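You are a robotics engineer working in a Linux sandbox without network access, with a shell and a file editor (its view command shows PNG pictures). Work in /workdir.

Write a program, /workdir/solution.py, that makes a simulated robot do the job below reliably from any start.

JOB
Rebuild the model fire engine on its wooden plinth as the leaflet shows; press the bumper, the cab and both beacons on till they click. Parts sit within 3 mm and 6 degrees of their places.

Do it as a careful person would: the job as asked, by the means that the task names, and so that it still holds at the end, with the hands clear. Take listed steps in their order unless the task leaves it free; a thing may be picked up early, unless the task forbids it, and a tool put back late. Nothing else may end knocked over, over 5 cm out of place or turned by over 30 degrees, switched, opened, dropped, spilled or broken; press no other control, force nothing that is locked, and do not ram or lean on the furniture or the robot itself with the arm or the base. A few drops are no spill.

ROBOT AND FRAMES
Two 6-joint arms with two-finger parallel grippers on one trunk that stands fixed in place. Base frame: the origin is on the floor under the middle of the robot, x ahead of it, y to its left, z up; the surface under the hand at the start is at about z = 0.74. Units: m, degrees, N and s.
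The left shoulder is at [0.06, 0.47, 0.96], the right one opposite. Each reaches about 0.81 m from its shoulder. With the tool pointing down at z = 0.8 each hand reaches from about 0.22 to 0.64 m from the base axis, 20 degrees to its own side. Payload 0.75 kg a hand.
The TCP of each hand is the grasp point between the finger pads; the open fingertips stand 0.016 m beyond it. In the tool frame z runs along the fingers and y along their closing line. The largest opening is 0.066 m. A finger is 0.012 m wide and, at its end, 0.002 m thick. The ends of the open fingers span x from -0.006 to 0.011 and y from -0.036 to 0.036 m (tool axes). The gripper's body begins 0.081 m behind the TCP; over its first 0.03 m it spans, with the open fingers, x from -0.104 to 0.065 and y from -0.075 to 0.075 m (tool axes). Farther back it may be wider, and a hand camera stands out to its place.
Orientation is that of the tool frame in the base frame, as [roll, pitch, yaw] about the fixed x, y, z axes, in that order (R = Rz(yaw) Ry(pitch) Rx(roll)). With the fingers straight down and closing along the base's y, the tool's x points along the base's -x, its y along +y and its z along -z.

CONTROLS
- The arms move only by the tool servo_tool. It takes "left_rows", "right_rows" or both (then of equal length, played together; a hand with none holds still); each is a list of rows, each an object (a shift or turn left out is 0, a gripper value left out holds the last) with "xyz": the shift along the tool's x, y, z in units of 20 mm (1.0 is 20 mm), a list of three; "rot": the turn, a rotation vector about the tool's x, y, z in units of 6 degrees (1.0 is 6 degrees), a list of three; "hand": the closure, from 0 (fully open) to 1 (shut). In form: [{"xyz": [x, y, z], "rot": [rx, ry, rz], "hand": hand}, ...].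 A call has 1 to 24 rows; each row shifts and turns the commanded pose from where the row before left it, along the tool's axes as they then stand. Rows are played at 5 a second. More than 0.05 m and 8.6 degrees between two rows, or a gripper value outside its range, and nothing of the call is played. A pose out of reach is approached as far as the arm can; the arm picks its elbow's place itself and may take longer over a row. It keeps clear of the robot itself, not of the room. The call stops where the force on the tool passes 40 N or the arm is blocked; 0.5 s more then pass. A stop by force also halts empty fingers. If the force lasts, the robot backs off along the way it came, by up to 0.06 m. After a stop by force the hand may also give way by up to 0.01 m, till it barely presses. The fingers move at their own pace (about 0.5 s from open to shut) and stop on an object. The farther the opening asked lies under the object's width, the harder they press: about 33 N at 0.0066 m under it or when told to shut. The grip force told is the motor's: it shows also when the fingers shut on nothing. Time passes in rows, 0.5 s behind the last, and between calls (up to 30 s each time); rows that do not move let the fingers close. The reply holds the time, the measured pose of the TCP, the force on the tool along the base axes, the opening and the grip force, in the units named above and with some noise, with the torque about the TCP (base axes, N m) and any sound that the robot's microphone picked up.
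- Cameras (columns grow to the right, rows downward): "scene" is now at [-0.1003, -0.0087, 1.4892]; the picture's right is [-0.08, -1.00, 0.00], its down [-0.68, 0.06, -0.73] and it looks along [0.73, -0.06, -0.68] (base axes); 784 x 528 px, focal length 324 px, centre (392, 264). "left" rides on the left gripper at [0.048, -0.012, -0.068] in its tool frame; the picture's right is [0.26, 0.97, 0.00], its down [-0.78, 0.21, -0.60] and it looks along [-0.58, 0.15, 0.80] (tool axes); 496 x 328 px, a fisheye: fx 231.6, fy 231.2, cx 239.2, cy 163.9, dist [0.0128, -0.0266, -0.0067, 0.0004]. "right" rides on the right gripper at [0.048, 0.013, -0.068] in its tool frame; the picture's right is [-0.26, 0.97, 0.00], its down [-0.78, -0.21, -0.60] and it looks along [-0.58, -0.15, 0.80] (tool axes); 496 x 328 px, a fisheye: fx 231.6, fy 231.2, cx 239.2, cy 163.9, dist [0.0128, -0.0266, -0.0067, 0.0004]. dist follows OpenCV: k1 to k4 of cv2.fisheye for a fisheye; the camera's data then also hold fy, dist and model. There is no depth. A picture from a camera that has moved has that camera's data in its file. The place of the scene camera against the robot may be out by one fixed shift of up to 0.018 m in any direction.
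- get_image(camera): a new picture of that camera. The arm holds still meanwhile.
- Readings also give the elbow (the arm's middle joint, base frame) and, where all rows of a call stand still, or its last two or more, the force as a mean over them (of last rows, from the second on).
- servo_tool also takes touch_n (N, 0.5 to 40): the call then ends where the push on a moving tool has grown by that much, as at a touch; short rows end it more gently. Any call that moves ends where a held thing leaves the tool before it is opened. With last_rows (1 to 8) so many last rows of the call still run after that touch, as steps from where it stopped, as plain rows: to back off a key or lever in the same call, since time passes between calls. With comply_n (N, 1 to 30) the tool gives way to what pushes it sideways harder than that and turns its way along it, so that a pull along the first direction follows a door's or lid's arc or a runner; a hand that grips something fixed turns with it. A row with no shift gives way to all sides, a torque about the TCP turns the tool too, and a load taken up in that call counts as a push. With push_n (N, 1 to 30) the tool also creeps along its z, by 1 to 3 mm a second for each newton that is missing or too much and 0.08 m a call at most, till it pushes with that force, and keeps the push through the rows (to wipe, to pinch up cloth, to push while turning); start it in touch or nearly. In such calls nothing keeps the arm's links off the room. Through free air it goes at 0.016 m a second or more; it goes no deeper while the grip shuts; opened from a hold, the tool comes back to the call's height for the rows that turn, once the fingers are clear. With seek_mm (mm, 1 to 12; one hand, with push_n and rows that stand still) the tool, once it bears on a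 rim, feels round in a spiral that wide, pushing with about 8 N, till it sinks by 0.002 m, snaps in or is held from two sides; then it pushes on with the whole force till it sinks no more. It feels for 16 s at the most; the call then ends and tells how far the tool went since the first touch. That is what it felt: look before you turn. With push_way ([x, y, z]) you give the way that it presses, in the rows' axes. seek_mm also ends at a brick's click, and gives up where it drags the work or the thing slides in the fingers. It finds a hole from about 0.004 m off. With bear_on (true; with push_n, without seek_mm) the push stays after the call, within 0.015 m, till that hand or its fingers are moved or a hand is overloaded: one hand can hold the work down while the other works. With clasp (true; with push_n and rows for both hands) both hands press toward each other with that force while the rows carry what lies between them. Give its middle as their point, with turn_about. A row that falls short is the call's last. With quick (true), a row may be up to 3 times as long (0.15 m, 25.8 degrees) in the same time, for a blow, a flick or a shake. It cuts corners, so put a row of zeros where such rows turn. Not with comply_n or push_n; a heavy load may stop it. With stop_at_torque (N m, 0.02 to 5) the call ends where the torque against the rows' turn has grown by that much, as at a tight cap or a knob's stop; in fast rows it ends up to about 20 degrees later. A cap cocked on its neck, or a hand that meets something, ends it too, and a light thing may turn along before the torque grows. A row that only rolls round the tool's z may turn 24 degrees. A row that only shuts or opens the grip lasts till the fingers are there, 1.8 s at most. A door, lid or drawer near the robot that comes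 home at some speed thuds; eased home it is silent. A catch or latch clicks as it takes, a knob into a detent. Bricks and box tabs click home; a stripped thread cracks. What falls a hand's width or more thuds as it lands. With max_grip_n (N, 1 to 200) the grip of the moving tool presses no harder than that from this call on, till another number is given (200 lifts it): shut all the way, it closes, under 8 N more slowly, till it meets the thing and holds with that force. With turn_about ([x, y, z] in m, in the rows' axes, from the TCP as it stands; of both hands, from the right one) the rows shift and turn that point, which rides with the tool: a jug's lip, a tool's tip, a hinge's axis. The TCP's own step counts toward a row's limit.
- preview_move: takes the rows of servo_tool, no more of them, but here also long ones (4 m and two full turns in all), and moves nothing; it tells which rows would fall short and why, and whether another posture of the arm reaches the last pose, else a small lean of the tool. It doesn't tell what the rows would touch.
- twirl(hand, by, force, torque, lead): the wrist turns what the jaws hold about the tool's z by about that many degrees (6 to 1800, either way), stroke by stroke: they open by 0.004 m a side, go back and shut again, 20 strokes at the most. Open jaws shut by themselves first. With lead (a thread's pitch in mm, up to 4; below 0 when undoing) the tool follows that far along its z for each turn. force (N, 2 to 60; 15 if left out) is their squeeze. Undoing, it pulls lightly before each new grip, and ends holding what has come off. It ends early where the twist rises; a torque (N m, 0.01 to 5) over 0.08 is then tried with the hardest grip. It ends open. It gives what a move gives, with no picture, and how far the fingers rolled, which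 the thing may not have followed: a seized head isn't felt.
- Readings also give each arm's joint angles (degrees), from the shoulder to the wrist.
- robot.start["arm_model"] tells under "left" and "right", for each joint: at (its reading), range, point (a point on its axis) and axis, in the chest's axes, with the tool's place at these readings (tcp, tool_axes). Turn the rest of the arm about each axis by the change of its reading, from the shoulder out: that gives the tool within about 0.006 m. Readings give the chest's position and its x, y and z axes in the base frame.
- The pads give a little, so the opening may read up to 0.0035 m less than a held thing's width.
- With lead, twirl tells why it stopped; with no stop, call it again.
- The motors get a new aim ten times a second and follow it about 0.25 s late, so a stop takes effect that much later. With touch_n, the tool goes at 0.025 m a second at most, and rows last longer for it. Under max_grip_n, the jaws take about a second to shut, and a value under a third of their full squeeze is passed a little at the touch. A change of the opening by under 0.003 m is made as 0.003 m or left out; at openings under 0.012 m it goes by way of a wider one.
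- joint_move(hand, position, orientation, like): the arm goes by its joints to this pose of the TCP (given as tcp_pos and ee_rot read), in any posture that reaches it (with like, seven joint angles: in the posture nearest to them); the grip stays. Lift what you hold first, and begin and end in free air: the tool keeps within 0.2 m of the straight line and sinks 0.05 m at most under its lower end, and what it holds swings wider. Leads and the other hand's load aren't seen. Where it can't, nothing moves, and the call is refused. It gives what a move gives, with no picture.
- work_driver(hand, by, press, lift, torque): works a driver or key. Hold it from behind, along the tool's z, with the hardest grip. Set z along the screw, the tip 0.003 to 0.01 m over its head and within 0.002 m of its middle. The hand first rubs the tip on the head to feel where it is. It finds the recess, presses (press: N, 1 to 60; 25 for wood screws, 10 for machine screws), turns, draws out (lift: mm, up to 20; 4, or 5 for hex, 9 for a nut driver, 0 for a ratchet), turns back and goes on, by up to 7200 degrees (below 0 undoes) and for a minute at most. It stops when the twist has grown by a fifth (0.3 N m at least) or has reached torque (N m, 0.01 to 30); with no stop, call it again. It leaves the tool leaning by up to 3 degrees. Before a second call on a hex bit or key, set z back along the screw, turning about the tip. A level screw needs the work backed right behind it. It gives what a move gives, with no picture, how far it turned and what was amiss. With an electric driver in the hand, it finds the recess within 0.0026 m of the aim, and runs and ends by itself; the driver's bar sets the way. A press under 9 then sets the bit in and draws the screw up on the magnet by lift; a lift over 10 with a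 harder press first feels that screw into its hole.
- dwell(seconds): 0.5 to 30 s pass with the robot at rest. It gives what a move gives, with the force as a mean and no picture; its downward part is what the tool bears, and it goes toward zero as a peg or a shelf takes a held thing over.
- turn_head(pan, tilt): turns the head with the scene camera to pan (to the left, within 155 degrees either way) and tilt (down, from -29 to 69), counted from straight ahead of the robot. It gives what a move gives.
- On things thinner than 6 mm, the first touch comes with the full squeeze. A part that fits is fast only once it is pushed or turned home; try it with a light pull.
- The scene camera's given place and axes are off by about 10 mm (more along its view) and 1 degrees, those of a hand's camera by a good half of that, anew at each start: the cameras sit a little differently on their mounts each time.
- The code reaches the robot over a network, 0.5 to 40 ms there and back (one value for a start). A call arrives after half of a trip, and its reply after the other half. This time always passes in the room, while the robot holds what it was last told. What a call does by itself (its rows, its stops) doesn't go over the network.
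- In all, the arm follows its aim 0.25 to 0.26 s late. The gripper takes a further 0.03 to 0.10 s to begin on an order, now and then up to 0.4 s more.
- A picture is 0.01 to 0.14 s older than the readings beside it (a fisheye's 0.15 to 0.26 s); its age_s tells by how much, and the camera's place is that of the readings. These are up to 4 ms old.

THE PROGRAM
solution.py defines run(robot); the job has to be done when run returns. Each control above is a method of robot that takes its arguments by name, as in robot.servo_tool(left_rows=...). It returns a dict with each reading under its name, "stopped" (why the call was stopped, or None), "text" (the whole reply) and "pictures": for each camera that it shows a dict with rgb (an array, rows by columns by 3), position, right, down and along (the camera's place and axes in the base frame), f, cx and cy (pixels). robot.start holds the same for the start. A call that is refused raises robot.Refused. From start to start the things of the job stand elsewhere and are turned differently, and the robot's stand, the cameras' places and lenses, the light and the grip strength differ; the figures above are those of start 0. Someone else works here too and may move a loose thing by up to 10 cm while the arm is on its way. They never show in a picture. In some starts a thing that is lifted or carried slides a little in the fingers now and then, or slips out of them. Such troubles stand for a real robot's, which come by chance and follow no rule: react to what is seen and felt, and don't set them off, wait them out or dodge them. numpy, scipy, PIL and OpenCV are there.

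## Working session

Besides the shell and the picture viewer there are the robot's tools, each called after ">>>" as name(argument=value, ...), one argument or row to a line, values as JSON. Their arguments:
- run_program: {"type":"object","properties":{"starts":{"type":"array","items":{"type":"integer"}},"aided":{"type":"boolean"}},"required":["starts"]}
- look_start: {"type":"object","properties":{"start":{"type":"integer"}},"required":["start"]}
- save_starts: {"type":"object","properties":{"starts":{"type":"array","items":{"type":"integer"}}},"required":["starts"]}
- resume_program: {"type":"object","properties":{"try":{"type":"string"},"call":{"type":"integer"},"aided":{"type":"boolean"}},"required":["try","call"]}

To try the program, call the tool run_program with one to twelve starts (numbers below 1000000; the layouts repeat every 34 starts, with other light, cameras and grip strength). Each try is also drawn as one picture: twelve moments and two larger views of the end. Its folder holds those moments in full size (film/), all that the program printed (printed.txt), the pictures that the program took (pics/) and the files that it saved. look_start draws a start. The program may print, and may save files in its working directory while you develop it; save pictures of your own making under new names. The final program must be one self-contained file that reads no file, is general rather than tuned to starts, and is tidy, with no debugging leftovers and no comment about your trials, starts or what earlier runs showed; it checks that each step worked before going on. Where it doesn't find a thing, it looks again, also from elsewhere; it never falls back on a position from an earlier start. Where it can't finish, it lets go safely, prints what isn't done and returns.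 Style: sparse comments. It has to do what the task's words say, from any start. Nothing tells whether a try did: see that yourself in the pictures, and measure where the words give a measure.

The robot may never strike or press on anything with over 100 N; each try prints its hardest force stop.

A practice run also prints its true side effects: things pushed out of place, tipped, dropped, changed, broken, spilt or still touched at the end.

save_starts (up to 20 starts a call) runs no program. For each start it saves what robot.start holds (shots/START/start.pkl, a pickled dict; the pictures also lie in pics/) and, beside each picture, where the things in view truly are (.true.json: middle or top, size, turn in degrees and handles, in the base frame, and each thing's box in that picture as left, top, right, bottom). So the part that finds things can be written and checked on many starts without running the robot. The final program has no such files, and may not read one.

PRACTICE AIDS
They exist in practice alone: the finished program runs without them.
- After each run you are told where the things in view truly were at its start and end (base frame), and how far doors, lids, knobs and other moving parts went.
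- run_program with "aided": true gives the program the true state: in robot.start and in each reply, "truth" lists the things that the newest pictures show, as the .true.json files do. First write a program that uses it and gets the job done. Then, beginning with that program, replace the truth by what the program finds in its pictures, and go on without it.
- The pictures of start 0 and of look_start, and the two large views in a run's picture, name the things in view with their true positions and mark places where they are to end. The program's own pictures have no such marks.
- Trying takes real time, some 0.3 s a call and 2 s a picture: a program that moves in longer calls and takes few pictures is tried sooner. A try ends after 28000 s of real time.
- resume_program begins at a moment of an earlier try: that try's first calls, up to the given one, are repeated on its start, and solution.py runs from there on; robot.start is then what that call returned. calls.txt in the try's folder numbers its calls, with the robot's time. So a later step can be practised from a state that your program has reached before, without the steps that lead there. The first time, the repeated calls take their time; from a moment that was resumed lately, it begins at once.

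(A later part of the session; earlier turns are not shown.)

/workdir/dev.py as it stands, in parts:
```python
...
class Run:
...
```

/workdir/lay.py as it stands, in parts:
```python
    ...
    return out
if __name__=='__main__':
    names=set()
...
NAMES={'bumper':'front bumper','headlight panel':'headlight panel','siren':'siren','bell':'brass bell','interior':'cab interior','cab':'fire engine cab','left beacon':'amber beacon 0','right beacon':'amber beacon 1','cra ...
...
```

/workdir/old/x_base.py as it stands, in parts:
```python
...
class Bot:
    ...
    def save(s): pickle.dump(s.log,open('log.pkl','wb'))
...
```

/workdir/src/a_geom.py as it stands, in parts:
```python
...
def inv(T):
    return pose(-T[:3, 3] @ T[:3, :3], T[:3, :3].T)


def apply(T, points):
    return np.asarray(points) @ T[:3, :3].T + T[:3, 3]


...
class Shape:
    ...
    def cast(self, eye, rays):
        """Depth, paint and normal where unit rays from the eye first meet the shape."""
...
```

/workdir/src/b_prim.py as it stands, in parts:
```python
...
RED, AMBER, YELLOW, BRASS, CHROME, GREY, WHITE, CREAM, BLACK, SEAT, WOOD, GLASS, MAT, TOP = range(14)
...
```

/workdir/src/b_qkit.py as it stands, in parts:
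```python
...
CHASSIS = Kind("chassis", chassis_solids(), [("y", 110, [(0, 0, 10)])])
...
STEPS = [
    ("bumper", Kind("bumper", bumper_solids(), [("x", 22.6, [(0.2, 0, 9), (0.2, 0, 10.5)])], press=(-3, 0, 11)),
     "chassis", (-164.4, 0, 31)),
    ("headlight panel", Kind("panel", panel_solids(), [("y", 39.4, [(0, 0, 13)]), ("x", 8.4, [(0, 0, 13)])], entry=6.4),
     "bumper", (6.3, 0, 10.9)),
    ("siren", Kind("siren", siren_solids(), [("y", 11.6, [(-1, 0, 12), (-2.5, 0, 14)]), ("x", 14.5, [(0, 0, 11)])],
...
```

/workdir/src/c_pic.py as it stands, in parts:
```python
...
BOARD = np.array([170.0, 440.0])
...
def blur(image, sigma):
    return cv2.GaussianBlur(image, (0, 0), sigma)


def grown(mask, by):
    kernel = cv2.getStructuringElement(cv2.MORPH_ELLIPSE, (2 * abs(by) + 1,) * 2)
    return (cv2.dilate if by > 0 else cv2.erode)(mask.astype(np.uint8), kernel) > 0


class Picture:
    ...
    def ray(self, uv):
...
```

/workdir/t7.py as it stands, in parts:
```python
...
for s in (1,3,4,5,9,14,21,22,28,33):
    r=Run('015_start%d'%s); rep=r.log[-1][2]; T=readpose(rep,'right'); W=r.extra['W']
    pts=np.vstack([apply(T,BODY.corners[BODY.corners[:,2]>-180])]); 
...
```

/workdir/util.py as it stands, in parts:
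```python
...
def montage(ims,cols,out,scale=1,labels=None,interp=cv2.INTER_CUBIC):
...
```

View /workdir/v/a.png

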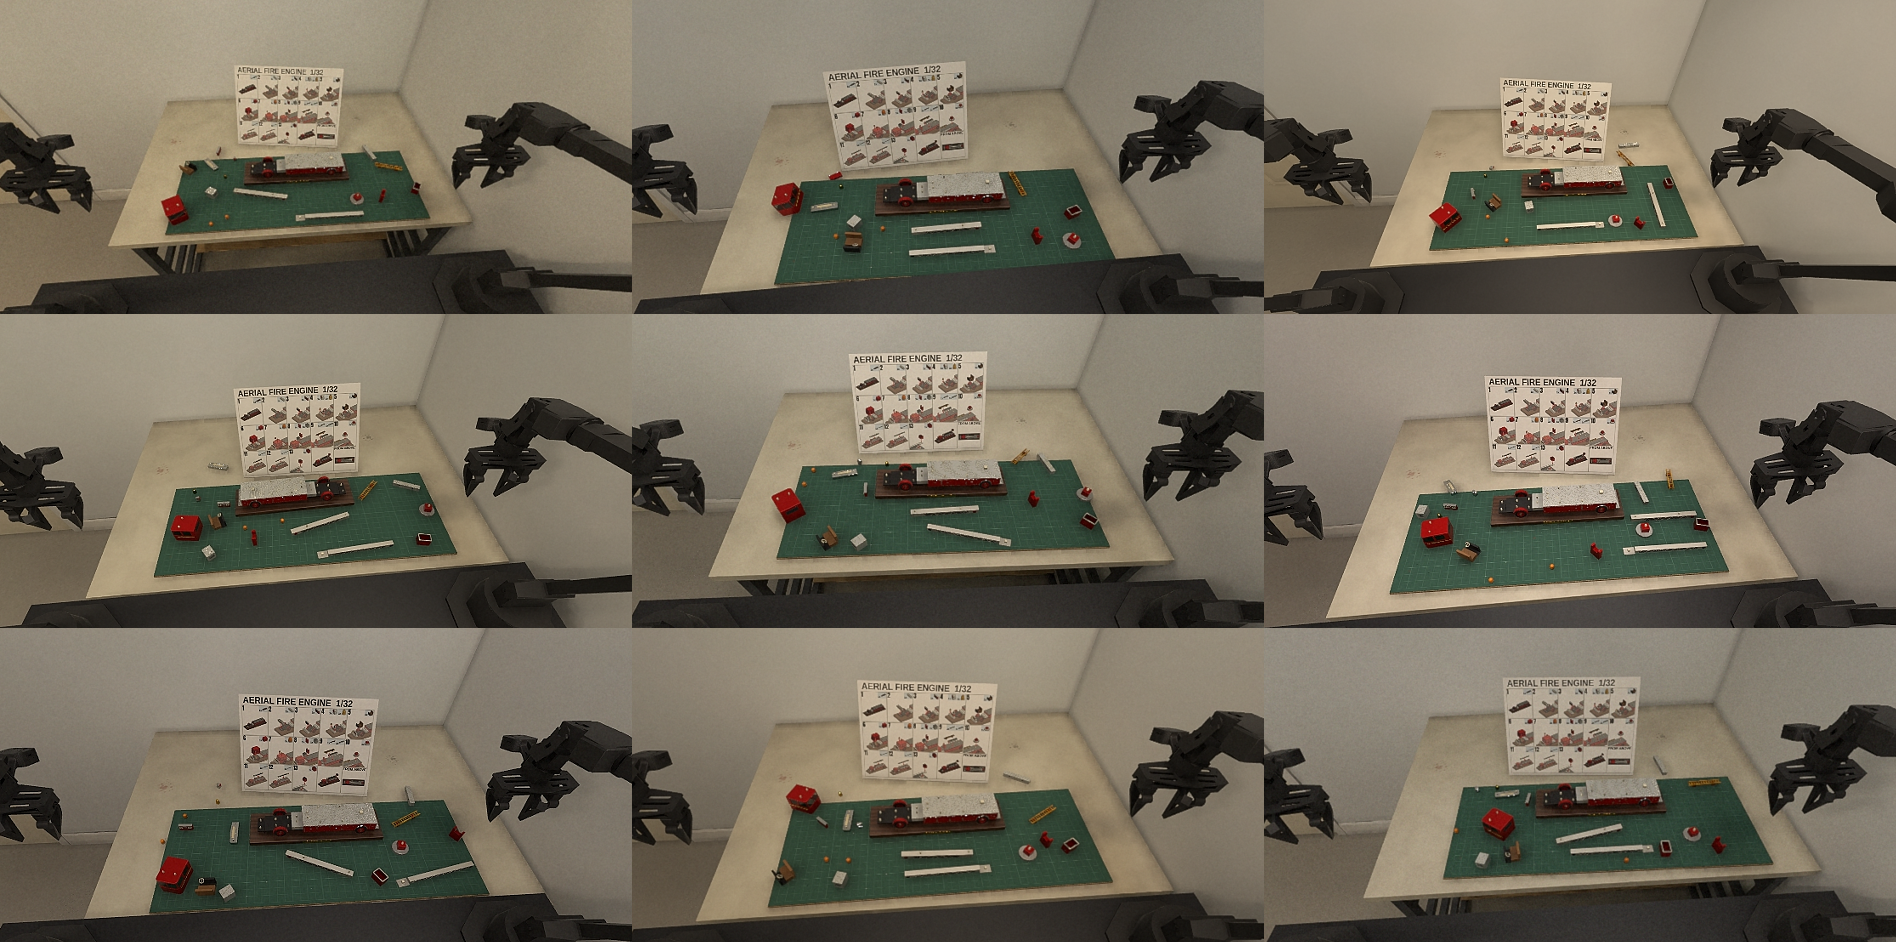

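```bash
cd /workdir; cat > c1.py <<'E'
from dev import *
from lay import NAMES
PN='RED AMBER YELLOW BRASS CHROME GREY WHITE CREAM BLACK SEAT WOOD GLASS MAT TOP'.split()
def feats(pic):
    l=np.log(blur(pic.rgb,0.8)+10); f=np.stack([l[...,0]-l[...,1],l[...,2]-l[...,1],l.mean(2)],2)
    m=grown(pic.green,-3)&pic.free
    return f-np.median(f[m],0),np.median(f[m],0)
if __name__=='__main__':
  out=[]
  for s in (1,3,4,5,9,14,21,22,28,33):
    r=Run('015_start%d'%s); parts=r.extra['parts']; tr=r.extra['truth']; kinds={n:k for n,k,*_ in STEPS}; kinds['chassis']=CHASSIS
    mats=[]
    for n in range(3,24):
        if n==13: continue
        pic=r.pic(n); f,m=feats(pic); mats.append(m)
        rays=pic.ray(pic.pixels).reshape(-1,3)@pic.T[:3,:3].T; eye=pic.T[:3,3]
        t=-eye[2]/np.minimum(rays[:,2],-1e-3); P=eye+rays*t[:,None]; out_=(np.abs(P[:,:2])-BOARD).max(1)
        lab=np.where(out_<-3,MAT*100,np.where((out_>20)&(P[:,0]>-170)&(P[:,0]<380)&(np.abs(P[:,1])<530)&((P[:,0]<190)|(np.abs(P[:,1])>330)),TOP*100,-1)); depth=t.copy()
        for j,(name,T) in enumerate(parts.items()):
            d,p,nr=kinds[name].shape.cast(apply(inv(T),eye),rays@T[:3,:3]); h=d<depth; depth[h]=d[h]
            lab[h]=-1 if tr[NAMES[name]]['tilt']>3 else (p*100+j*2+(nr[:,2]>.7))[h]
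        L=lab.reshape(f.shape[:2]).astype(np.float32); K=np.ones((3,3),np.uint8); ok=(cv2.erode(L,K)==cv2.dilate(L,K))&pic.free&(L>=0)&(depth.reshape(L.shape)<380)
        ok&=(L<MAT*100)&((L<WOOD*100)|(L>=GLASS*100)|(np.random.rand(*L.shape)<.2))|(np.random.rand(*L.shape)<.03)
        names=list(parts)
        out.append(np.c_[np.full(ok.sum(),s),L[ok]//100,L[ok]%2,[list(NAMES).index(names[int(v)]) for v in (L[ok]%100)//2],f[ok]].astype(np.float32))
    print(s,np.mean(mats[:10],0),np.std(mats[:10],0),np.mean(mats[10:],0))
  np.save('v/col.npy',np.vstack(out))
E
time python3 c1.py; cat > c2.py <<'E'
from c1 import *
D=np.load('v/col.npy'); ims=[]; lab=[]
for p in range(14):
    d=D[D[:,1]==p]; im=np.zeros((200,400,3),np.uint8)
    for top,ch in((0,0),(1,1)):
        e=d[d[:,2]==top]
        if len(e)<20: continue
        for k,(a,b,ra,rb) in enumerate(((5,4,(-1.3,.7),(-.3,1.7)),(6,4,(-1.5,1.7),(-.3,1.7)))):
            H=np.histogram2d(e[:,a],e[:,b],100,(ra,rb))[0][::-1]; H=np.clip(np.log1p(H/H.max()*100)/4.6,0,1)*255
            im[:,200*k:200*k+200,ch]=cv2.resize(H,(200,200),interpolation=0)
        print(PN[p],top,len(e),np.median(e[:,4:],0),(np.percentile(e[:,4:],84,0)-np.percentile(e[:,4:],16,0))/2)
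    im[:,30,2]=im[:,230,2]=200; im[70,:200,2]=200; im[106,200:,2]=200; im[:,-1]=255; im[-1]=255; ims.append(im); lab.append(PN[p])
montage(ims,4,'v/a.png',labels=lab)
E
python3 c2.py
```

```text
1 [-0.3  -0.22  4.35] [0.   0.   0.03] [-0.31 -0.2   4.18]
3 [-0.3  -0.21  4.24] [0.   0.   0.05] [-0.29 -0.22  4.22]
4 [-0.25 -0.27  4.46] [0.   0.   0.04] [-0.31 -0.21  4.45]
5 [-0.3  -0.22  4.27] [0.   0.   0.03] [-0.3  -0.23  4.25]
9 [-0.31 -0.21  4.4 ] [0.   0.   0.05] [-0.25 -0.24  4.2 ]
14 [-0.26 -0.21  4.32] [0.   0.   0.05] [-0.32 -0.17  4.22]
21 [-0.27 -0.23  4.2 ] [0.   0.   0.04] [-0.31 -0.19  4.32]
22 [-0.29 -0.24  4.27] [0.   0.   0.04] [-0.26 -0.25  4.18]
28 [-0.35 -0.17  4.27] [0.   0.   0.05] [-0.31 -0.19  4.3 ]
33 [-0.32 -0.23  4.25] [0.   0.   0.05] [-0.3  -0.24  4.17]
RED 0 167961 [ 1.31  0.01 -0.73] [0.55 0.09 0.4 ]
RED 1 235567 [ 2.02  0.08 -0.5 ] [0.5  0.06 0.31]
AMBER 0 2198 [ 0.84 -0.97 -0.19] [0.43 0.67 0.19]
AMBER 1 2697 [ 0.82 -0.72  0.3 ] [0.3  0.44 0.17]
YELLOW 0 1797 [ 0.61 -0.99 -0.29] [0.32 0.58 0.24]
YELLOW 1 924 [ 0.57 -0.58  0.45] [0.03 0.1  0.14]
BRASS 0 3503 [ 0.05 -0.72 -0.71] [0.16 0.48 0.45]
BRASS 1 338 [ 0.47 -0.47  0.08] [0.28 0.36 0.25]
CHROME 0 10201 [ 0.   -0.01 -0.33] [0.17 0.03 0.22]
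CHROME 1 38744 [0.34 0.1  0.61] [0.02 0.03 0.23]
GREY 0 23989 [ 0.3   0.06 -0.07] [0.07 0.02 0.23]
GREY 1 441059 [0.35 0.1  0.82] [0.01 0.01 0.13]
WHITE 0 6750 [ 0.27  0.02 -0.03] [0.16 0.02 0.2 ]
WHITE 1 176166 [0.37 0.08 0.92] [0.06 0.03 0.39]
CREAM 0 10634 [0.39 0.01 0.38] [0.04 0.03 0.39]
CREAM 1 7930 [ 0.42 -0.06  0.85] [0.02 0.05 0.1 ]
BLACK 0 34431 [ 0.54  0.05 -0.79] [0.47 0.05 0.5 ]
BLACK 1 111503 [ 0.37  0.12 -0.33] [0.02 0.04 0.13]
SEAT 0 11212 [ 0.6  -0.19 -0.29] [0.17 0.14 0.29]
SEAT 1 42851 [ 0.61 -0.14  0.09] [0.14 0.11 0.25]
WOOD 0 18933 [ 0.42 -0.15 -0.8 ] [0.19 0.11 0.29]
WOOD 1 93965 [ 0.58  0.   -0.16] [0.07 0.05 0.31]
GLASS 0 12669 [ 0.45 -0.   -0.82] [1.2  0.08 0.31]
MAT 0 231446 [ 0.  0. -0.] [0.02 0.01 0.1 ]
TOP 0 58432 [0.39 0.03 0.79] [0.01 0.01 0.09]
real	0m47.283s
user	0m45.700s
sys	0m1.547s
```

```bash
cd /workdir; wc -l src/*.py; ls; ls runs | tail -40
```

```text
  193 src/a_geom.py
   23 src/b_prim.py
  186 src/b_qkit.py
  212 src/c_pic.py
  105 src/d_kin.py
   69 src/e_fit.py
   91 src/g_scene.py
  206 src/h_arm.py
   66 src/i_plan.py
  119 src/m_job.py
   70 src/x_log.py
   26 src/y1.py
   52 src/y2.py
   24 src/y3.py
 1442 total
__pycache__
c1.py
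c2.py
cfit.py
crops.py
dev.py
f1.py
fake.py
ffit.py
g1.py
g2.py
k1.py
lay.py
mfit.py
mk.sh
o3.py
old
ortho.py
pfit.py
pics
plot.py
prep.py
runs
shots
solution.py
src
start0
t1.py
t2.py
t3.py
t4.py
t5.py
t6.py
t7.py
tab.py
tab2.py
tab3.py
util.py
v
003_start5
004_start0
005_start0
006_start21
007_start17
007_start23
008_start2
008_start8
008_start9
009_start17
009_start2
009_start8
010_start2
011_start2
012_start18
012_start8
013_start12
013_start18
014_start12
014_start18
015_start1
015_start14
015_start21
015_start22
015_start28
015_start3
015_start33
015_start4
015_start5
015_start9
```

```bash
cd /workdir; cat src/a_geom.py src/b_prim.py src/b_qkit.py
```

```text
"""Builds the model fire engine on its plinth, step by step as the leaflet shows.

Lengths are in mm, angles in radians, poses are 4 x 4 matrices. The world frame lies in the
middle of the work board's top; the board's printed grid tells where a hand camera truly is.
"""
import copy
import itertools

import cv2
import numpy as np
from scipy.spatial import ConvexHull
from scipy.spatial.transform import Rotation

DEG = np.pi / 180
UP = np.array([0.0, 0.0, 1.0])


# Geometry

def rx(a):
    c, s = np.cos(a), np.sin(a)
    return np.array([[1, 0, 0], [0, c, -s], [0, s, c]])


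def ry(a):
    c, s = np.cos(a), np.sin(a)
    return np.array([[c, 0, s], [0, 1, 0], [-s, 0, c]])


def rz(a):
    c, s = np.cos(a), np.sin(a)
    return np.array([[c, -s, 0], [s, c, 0], [0, 0, 1]])


def pose(p=(0, 0, 0), R=None):
    T = np.eye(4)
    T[:3, 3] = p
    if R is not None:
        T[:3, :3] = R
    return T


def inv(T):
    return pose(-T[:3, 3] @ T[:3, :3], T[:3, :3].T)


def apply(T, points):
    return np.asarray(points) @ T[:3, :3].T + T[:3, 3]


def turn(v):
    return cv2.Rodrigues(np.array(v, float))[0]


def rotvec(R):
    v = np.array([R[2, 1] - R[1, 2], R[0, 2] - R[2, 0], R[1, 0] - R[0, 1]]) / 2
    s, c = np.linalg.norm(v), (np.trace(R) - 1) / 2
    if c < -0.9:
        return Rotation.from_matrix(R).as_rotvec()
    return v * (np.arctan2(s, c) / s if s > 1e-12 else 1.0)


def nudge(T, x):
    """T shifted by x[:3] and turned about its own origin by x[3:], both in world axes."""
    return pose(T[:3, 3] + x[:3], turn(x[3:]) @ T[:3, :3])


def offset(A, B):
    """The nudge that takes B to A."""
    return np.r_[A[:3, 3] - B[:3, 3], rotvec(A[:3, :3] @ B[:3, :3].T)]


def raised(T, dz):
    return pose(T[:3, 3] + UP * dz, T[:3, :3])


def unit(v):
    return v / np.maximum(np.linalg.norm(v, axis=-1, keepdims=True), 1e-12)


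def wrap(a):
    return (a + np.pi) % (2 * np.pi) - np.pi


def spread(shift, angle):
    """Information matrix of a pose that is known to these mm and degrees."""
    return np.diag(np.r_[np.ones(3) * shift, np.ones(3) * angle * DEG] ** -2.0)


def thinned(n, most):
    return np.unique(np.linspace(0, n - 1, min(n, most)).astype(int))


class Shape:
    """A union of convex solids, each given as (paint, corner points[, paint of its top])."""

    def __init__(self, solids, step=1.0):
        self.solids = solids
        self.planes, self.paints, edges = [], [], []
        for number, (paint, points, *top) in enumerate(solids):
            hull = ConvexHull(points)
            eq = hull.equations
            same = (np.abs(eq[:, None] - eq[None]).max(2) < 1e-5).argmax(1)
            planes = eq[np.unique(same)]
            self.planes.append(planes)
            self.paints.append(np.where(planes[:, 2] > 0.7, top[0] if top else paint, paint))
            for i, j in itertools.product(range(len(eq)), range(3)):
                k = hull.neighbors[i, j]
                if i < k and same[i] != same[k]:
                    a, b = np.delete(hull.simplices[i], j)
                    edges.append((number, a, b, eq[i, :3], eq[k, :3]))
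        self.low = np.array([s[1].min(0) for s in solids])
        self.high = np.array([s[1].max(0) for s in solids])
        corners = np.vstack([s[1] for s in solids])
        self.corners = corners[ConvexHull(corners).vertices]
        self.middle = (self.low.min(0) + self.high.max(0)) / 2
        self.size = self.high.max(0) - self.low.min(0)
        self.radius = np.linalg.norm(self.corners - self.middle, axis=1).max()
        self.sample_edges(edges, step)
        sharp = self.edges[(self.edges[:, 6:9] * self.edges[:, 9:12]).sum(1) < 0.6, :3]
        self.probes = np.vstack([corners, sharp[::2]])
        self.aspects = {}

    def sample_edges(self, edges, step):
        rows = []
        for number, a, b, n1, n2 in edges:
            p, q = self.solids[number][1][[a, b]]
            length = np.linalg.norm(q - p)
            count = int(np.ceil(length / step - 0.2))
            rows += [np.r_[p + (q - p) * t, (q - p) / length, n1, n2, length / count, number, a, b, t]
                     for t in (np.arange(count) + 0.5) / max(count, 1)]
        rows = np.array(rows)
        p, n1, n2 = rows[:, :3], rows[:, 6:9], rows[:, 9:12]
        own = np.array([s[0] for s in self.solids])[rows[:, 13].astype(int)]
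        keep = self.paint_at(p + 0.02 * (n1 + n2)) < 0
        first, second = self.paint_at(p + 0.02 * (n1 - n2)), self.paint_at(p + 0.02 * (n2 - n1))
        keep &= (first != own) & (second != own)
        self.edges = rows[keep]

    def paint_at(self, points):
        paint = np.full(len(points), -1)
        for solid, planes, low, high in zip(self.solids, self.planes, self.low, self.high):
            i = np.flatnonzero(((points > low) & (points < high)).all(1))
            paint[i[(points[i] @ planes[:, :3].T + planes[:, 3] < 0).all(1)]] = solid[0]
        return paint

    def distance(self, points, within):
        """How far the points lie outside the shape, told up to 'within'."""
        best = np.full(len(points), float(within))
        near = np.flatnonzero((np.abs(points - self.middle) < self.size / 2 + within).all(1))
        for planes, low, high in zip(self.planes, self.low, self.high) if len(near) else ():
            p = points[near]
            box = np.maximum(low - p, p - high)
            i = np.flatnonzero(box.max(1) < within)
            if len(i):
                gap = (p[i] @ planes[:, :3].T + planes[:, 3]).max(1)
                gap = np.where(gap > 0, np.maximum(gap, np.linalg.norm(np.maximum(box[i], 0), axis=1)), gap)
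                best[near[i]] = np.minimum(best[near[i]], gap)
        return best

    def cast(self, eye, rays):
        """Depth, paint and normal where unit rays from the eye first meet the shape."""
        depth, paint, normal = np.full(len(rays), np.inf), np.full(len(rays), -1), np.zeros((len(rays), 3))
        to = (self.low + self.high) / 2 - eye
        slack = (to ** 2).sum(1) - ((self.high - self.low) ** 2).sum(1) / 4
        near = (rays @ to.T >= np.sqrt(np.maximum(slack, 0))) | (slack < 0)
        for k in np.flatnonzero(near.any(0)):
            i, planes = np.flatnonzero(near[:, k]), self.planes[k]
            slope = rays[i] @ planes[:, :3].T + 1e-12
            t = -(planes[:, :3] @ eye + planes[:, 3]) / slope
            entry = np.where(slope < 0, t, -np.inf)
            face, first = entry.argmax(1), entry.max(1)
            hit = (first > 0) & (first < np.where(slope > 0, t, np.inf).min(1)) & (first < depth[i])
            i, face = i[hit], face[hit]
            depth[i], paint[i], normal[i] = first[hit], self.paints[k][face], planes[face, :3]
        return depth, paint, normal

    def hides(self, eye, points):
        d = points - eye
        length = np.linalg.norm(d, axis=1)
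        return self.cast(eye, d / length[:, None])[0] < length - 0.3

    def outline(self, eye, most):
        """The edge samples that show from the eye, and whether each lies on a contour."""
        e = self.edges
        sight = unit(eye - e[:, :3])
        a, b = (sight * e[:, 6:9]).sum(1), (sight * e[:, 9:12]).sum(1)
        contour = a * b < 0
        crease = ((e[:, 6:9] * e[:, 9:12]).sum(1) < 0.6) & (np.minimum(a, b) > 0)
        i = np.flatnonzero(contour | crease)
        i = i[thinned(len(i), 2 * most)]
        i = i[~self.hides(eye, e[i, :3] + 0.05 * (e[i, 6:9] + e[i, 9:12]))]
        return e[i], contour[i]


# The kit. Every part has its origin under its middle, with -x toward the engine's front.

RED, AMBER, YELLOW, BRASS, CHROME, GREY, WHITE, CREAM, BLACK, SEAT, WOOD, GLASS, MAT, TOP = range(14)


def block(paint, x, y, z, *top):
    """A box; a single number stands for a span to both sides."""
    x, y, z = ((-v, v) if np.isscalar(v) else v for v in (x, y, z))
    return (paint, np.array(list(itertools.product(x, y, z)), float), *top)


def prism(paint, half, z, *top):
    """An upright prism over an outline that is mirrored in y."""
    return (paint, np.array([(x, s * y, h) for x, y in half for s in (-1, 1) for h in z], float), *top)


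def lathe(paint, at, rings, axis=2, sides=16):
    """A round solid from (radius, distance along the axis) pairs."""
    a = (np.arange(sides) + 0.5) * 2 * np.pi / sides
    points = np.vstack([np.c_[r * np.cos(a), r * np.sin(a), np.full(sides, h)] for r, h in rings])
    return paint, np.roll(points, axis + 1, axis=1) + at


def pin(x, y, z, r=2.5, h=7.3):
    return lathe(CREAM, (x, y, z), ((r, 0), (r, h - 2.3), (r - 1.2, h)), sides=12)


def peg(x, y, z, half, h):
    return block(CREAM, (x - half, x + half), (y - half, y + half), (z - 1, z + h))


def sides(*solids):
    """These solids and their mirror images in y."""
    return [(paint, points * [1, s, 1], *top) for paint, points, *top in solids for s in (1, -1)]


def ends(*solids):
    """These solids and their mirror images in x."""
    return [(paint, points * [s, 1, 1], *top) for paint, points, *top in solids for s in (1, -1)]


def chassis_solids():
    plinth = np.vstack([block(WOOD, 196, 55.3, (0, 16.3))[1], block(WOOD, 193.8, 53.1, (16.3, 18.4))[1]])
    mudguard = np.array([(-106 + 20.4 * np.cos(a), y, 36 + 20.4 * np.sin(a))
                         for a in np.linspace(0.1, np.pi - 0.1, 12) for y in (30.3, 39)])
    pins = [(-163.5, 14, 31), (-118.2, 12, 36), (-82, 16, 36), (-57, 9, 48.2), (-26, 9, 64), (8, 28, 64), (72, 28, 64)]
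    return [(WOOD, plinth), block(RED, (-40.3, 171), 38.8, (35.5, 64), GREY), block(GREY, (-72, -39), 28, (32, 48.2)),
            block(BLACK, (-150, -71), 28, (32, 36)), block(BLACK, (-172.5, -152.5), 24, (27, 31)),
            block(GREY, (170, 182.4), 36.5, (34, 36)), peg(130.2, 0, 64, 4.65, 7.8),
            *sides((RED, mudguard), lathe(BLACK, (128, 0, 36), ((17.5, 28), (17.5, 39.4)), 1, 24),
                   lathe(BLACK, (-106, 0, 36), ((17.5, 30.4), (17.5, 39.1)), 1, 24), *(pin(*p) for p in pins))]


def bumper_solids():
    return [prism(CHROME, ((-11.1, 0.01), (-8.3, 38.1), (11.5, 38.1)), (0, 10.9)),
            block(CREAM, (-5.6, 0.9), 21, (10, 11.1)), peg(0.7, -30.2, 10.9, 1.8, 5.7),
            *(pin(x, y, 10.9, 2.1, 6.4) for x, y in ((6.3, 9.1), (6.3, -9.1), (0.8, 30.2)))]


def panel_solids():
    return [block(RED, 4.1, 19.7, (0, 19.7), CHROME), block(CHROME, (-4.4, -3), 5, (3.9, 16.4)),
            *sides(block(CHROME, (-4.6, -3), (6.9, 19.5), (8.2, 15.6)))]


def siren_solids():
    return [block(CHROME, (-5.2, 6.4), 5.8, (0, 7.3)), lathe(RED, (0, 0, 13.3), ((4, -7.5), (5, -6)), 0),
            lathe(CHROME, (0, 0, 13.3), ((5.8, -6.1), (5.8, 0), (3.3, 6.1), (1, 7.6)), 0)]


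def bell_solids():
    return [lathe(BRASS, (0, 0, 0), rings) for rings in (((6.4, 0), (6.4, 1.9), (5.4, 4.3)),
            ((5.4, 3.3), (5.4, 9.8), (4, 13.4)), ((1.5, 12.4), (1.5, 16.7)))]


def interior_solids():
    wheel = apply(pose((-10.7, -11.1, 26.2), ry(0.8)), lathe(CREAM, (0, 0, 0), ((6.2, -0.6), (6.2, 0.6)))[1])
    return [block(BLACK, (-21.5, -16.2), 20.6, (0, 24.4)), block(BLACK, (-21.4, -4), 20.5, (0, 3.9)),
            block(SEAT, (-5.1, 18.2), 21.8, (0, 12.5)), block(SEAT, (15.2, 21.1), 21.6, (11.5, 33.6)), (CREAM, wheel)]


def cab_solids():
    def ring(front, z):
        half = [(front + 8 - 8 * np.cos(a), 20.7 + 8 * np.sin(a)) for a in np.linspace(0, np.pi / 2, 4)]
        return [(x, s * y, z) for x, y in half + [(36.6, 28.7)] for s in (1, -1)]

    screen = np.array([(x + d, y, z) for x, z in ((-37.1, 28), (-34.4, 50)) for d in (-0.1, 1) for y in (-21, 21)])
    return [(RED, np.array(ring(-37.5, 0) + ring(-37.5, 24.7) + ring(-34, 53.7))), (GLASS, screen),
            block(GLASS, (-27.5, -4.7), 28.8, (28, 50)), block(GLASS, (1.1, 24.5), 28.8, (28, 50)),
            block(GLASS, (35, 36.7), 17.5, (32.4, 46.9)), *sides(pin(-9.8, 16.1, 53.7, 2.3, 6.7))]


def beacon_solids():
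    return [lathe(AMBER, (0, 0, 0), ((5.6, 3.5), (5.6, 10.3), (4.5, 12.6), (2.7, 13.9))),
            lathe(CHROME, (0, 0, 0), ((5.9, 0), (5.9, 3.5)))]


def cradle_solids():
    return [block(RED, 5.9, 15.8, (0, 25.6)), *sides(block(RED, 5.9, (8.7, 15.8), (0, 37.9)))]


def cover_solids():
    return [block(GREY, 12.9, 16, (0, 25.9))] + [block(BLACK, 8.9, 16.1, (z - 0.8, z + 0.8)) for z in (8.5, 14.2, 19.9)]


def ladder_solids():
    return [*sides(block(YELLOW, 51.8, (5.4, 7.5), (8.8, 14))), *ends(block(RED, (26.5, 37.5), 6.5, (0, 7.3))),
            *(block(YELLOW, (8.1 * k - 0.8, 8.1 * k + 0.8), 5.9, (10.3, 11.9)) for k in range(-6, 7))]


def locker_solids():
    return [block(GREY, 45.1, 7.9, (0, 13.8)), *ends(block(BLACK, (19.6, 24.8), 8, (7.5, 10.8)))]


def turret_solids():
    return [lathe(GREY, (0, 0, 0), ((24, 0), (24, 7.3)), sides=32), block(RED, 10.6, 10.6, (6, 25.6)),
            pin(0, 0, 25.6, 3.1, 7.6)]


def main_boom_solids():
    return [block(WHITE, 97.2, 7.9, (0, 13.7)), lathe(RED, (85.3, 0, 6.5), ((5.6, -8.3), (5.6, 8.3)), 1),
            block(BLACK, (-59.3, 67.2), 8, (1.3, 12.6)), pin(-85.3, 0, 13.7), pin(42.7, 0, 13.7)]


def basket_boom_solids():
    return [block(WHITE, (-114, 84.7), 6.9, (0, 11.8)), block(WHITE, (84, 114.8), 10.9, (0, 2.8)),
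            peg(100.9, 0, 2.8, 3.2, 6.8), lathe(BLACK, (-106.2, 0, 5.8), ((5.2, -7.3), (5.2, 7.3)), 1),
            block(BLACK, (-88, 74.8), 7, (1.5, 10.7))]


def basket_solids():
    walls = [block(RED, 11.8, 17.9, (0, 9))]
    for paint, z in ((RED, (0, 24.5)), (WHITE, (24.5, 26))):
        walls += ends(block(paint, (10.1, 11.9), 18, z)) + sides(block(paint, 11.9, (16.2, 18), z))
    return walls


ROUND = 24
PAD = np.array([3.9, 0, 13.5])


class Kind:
    """A sort of part. Each grip is (closing axis, width, points where the fingertips may meet)."""

    def __init__(self, name, solids, grips, symmetry=1, entry=7.3, press=None):
        self.name, self.shape, self.entry, self.press = name, Shape(solids), entry, press
        self.spins = np.array([pose(R=rz(2 * np.pi * k / symmetry)) for k in range(symmetry)])
        self.round = symmetry == ROUND
        grasps = []
        for rank, (axis, width, at) in enumerate((a, w, p) for a, w, points in grips for p in points):
            y, x = np.eye(3)["xyz".index(axis)], np.eye(3)[0 if axis == "y" else 1]
            for angle in np.arange(0, 360, 7.5) * DEG:
                R = np.stack([x, y, np.cross(x, y)], 1) @ ry(angle)
                for flipped in (R, R @ rz(np.pi)):
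                    grasps.append((pose(np.array(at) - flipped @ PAD, flipped), width, rank))
        self.grasps, self.widths, self.ranks = (np.array(column) for column in zip(*grasps))


CHASSIS = Kind("chassis", chassis_solids(), [("y", 110, [(0, 0, 10)])])
BEACON = Kind("beacon", beacon_solids(), [("y", 11.4, [(0, 0, 6.5), (0, 0, 8.5)])], ROUND, 6.7, (0, 0, 13.9))

# What goes where, in the leaflet's order: name, kind, the thing that carries it, its seat on that.
STEPS = [
    ("bumper", Kind("bumper", bumper_solids(), [("x", 22.6, [(0.2, 0, 9), (0.2, 0, 10.5)])], press=(-3, 0, 11)),
     "chassis", (-164.4, 0, 31)),
    ("headlight panel", Kind("panel", panel_solids(), [("y", 39.4, [(0, 0, 13)]), ("x", 8.4, [(0, 0, 13)])], entry=6.4),
     "bumper", (6.3, 0, 10.9)),
    ("siren", Kind("siren", siren_solids(), [("y", 11.6, [(-1, 0, 12), (-2.5, 0, 14)]), ("x", 14.5, [(0, 0, 11)])],
                   entry=5.7), "bumper", (0.1, -30.2, 10.9)),
    ("bell", Kind("bell", bell_solids(), [("y", 11, [(0, 0, 6.5), (0, 0, 8.5)])], ROUND, 6.4),
     "bumper", (0.8, 30.2, 10.9)),
    ("interior", Kind("interior", interior_solids(), [("x", 42.6, [(0, 0, 20)]), ("y", 43.2, [(18, 0, 25)])]),
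     "chassis", (-121.7, 0, 36)),
    ("cab", Kind("cab", cab_solids(), [("y", 57.4, [(5, 0, 40), (5, 0, 46)])], press=(10, 0, 53.7)),
     "chassis", (-113, 0, 36)),
    ("left beacon", BEACON, "cab", (-9.8, -16.1, 53.7)),
    ("right beacon", BEACON, "cab", (-9.8, 16.1, 53.7)),
    ("engine cover", Kind("cover", cover_solids(), [("y", 32, [(0, 0, 17), (0, 0, 22)]), ("x", 25.8, [(0, 0, 17)])], 2),
     "chassis", (-57, 0, 48.2)),
    ("cradle", Kind("cradle", cradle_solids(), [("y", 31.6, [(0, 0, 24), (0, 0, 31)]), ("x", 11.8, [(0, 0, 18)])], 2),
     "chassis", (-26, 0, 64)),
    ("ladder", Kind("ladder", ladder_solids(), [("y", 15, [(0, 0, 9), (15, 0, 9), (-15, 0, 9)])], 2),
     "chassis", (40, 28, 64)),
    ("locker", Kind("locker", locker_solids(), [("y", 15.8, [(0, 0, 7.5), (12, 0, 9), (-12, 0, 9)])], 2),
     "chassis", (40, -28, 64)),
    ("turret", Kind("turret", turret_solids(), [("y", 21.2, [(0, 0, 16), (0, 0, 20)])], 4, 7.8),
     "chassis", (130.2, 0, 64)),
    ("main boom", Kind("main boom", main_boom_solids(), [("y", 15.8, [(0, 0, 7), (20, 0, 8), (-20, 0, 8)])], entry=12.3),
     "chassis", (45.1, 0, 89.6)),
    ("basket boom", Kind("basket boom", basket_boom_solids(), [("y", 13.8, [(-20, 0, 6.5), (0, 0, 7.5), (-40, 0, 7.5)])]),
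     "main boom", (16.7, 0, 13.7)),
    ("basket", Kind("basket", basket_solids(), [("y", 36, [(0, 0, 15), (0, 0, 20)]), ("x", 23.8, [(0, 0, 17)])], 2, 6.8),
     "basket boom", (100.9, 0, 2.8)),
]

# The gripper in its tool frame; a finger's y counts outward from its pad.
FINGER = Shape([
    (BLACK, np.array([(x, y, 16) for x in (-1.1, 8.9) for y in (0, 1.7)]
                     + [(x, y, -36) for x in (-19.6, 18.9) for y in (5, 25)])),
    (BLACK, np.array([(x, y, z) for x, z in ((18.9, -36), (31, -45), (36, -54), (36, -75), (-33, -75), (-19.6, -36))
                      for y in (5 - 0.09 * (z + 36), 27)]))])
FINGERTIP = Shape(FINGER.solids[:1])
BODY = Shape([block(BLACK, 34, 75, (-113, -81)), block(BLACK, (-104, -30), 24, (-175, -81)),
              block(BLACK, (30, 66), 26, (-100, -60)), block(BLACK, 40, 40, (-240, -110))], 4)


def finger_poses(tool, opening):
    return [tool @ pose((0, s * opening / 2, 0), np.diag([1, s, 1])) for s in (1, -1)]
```

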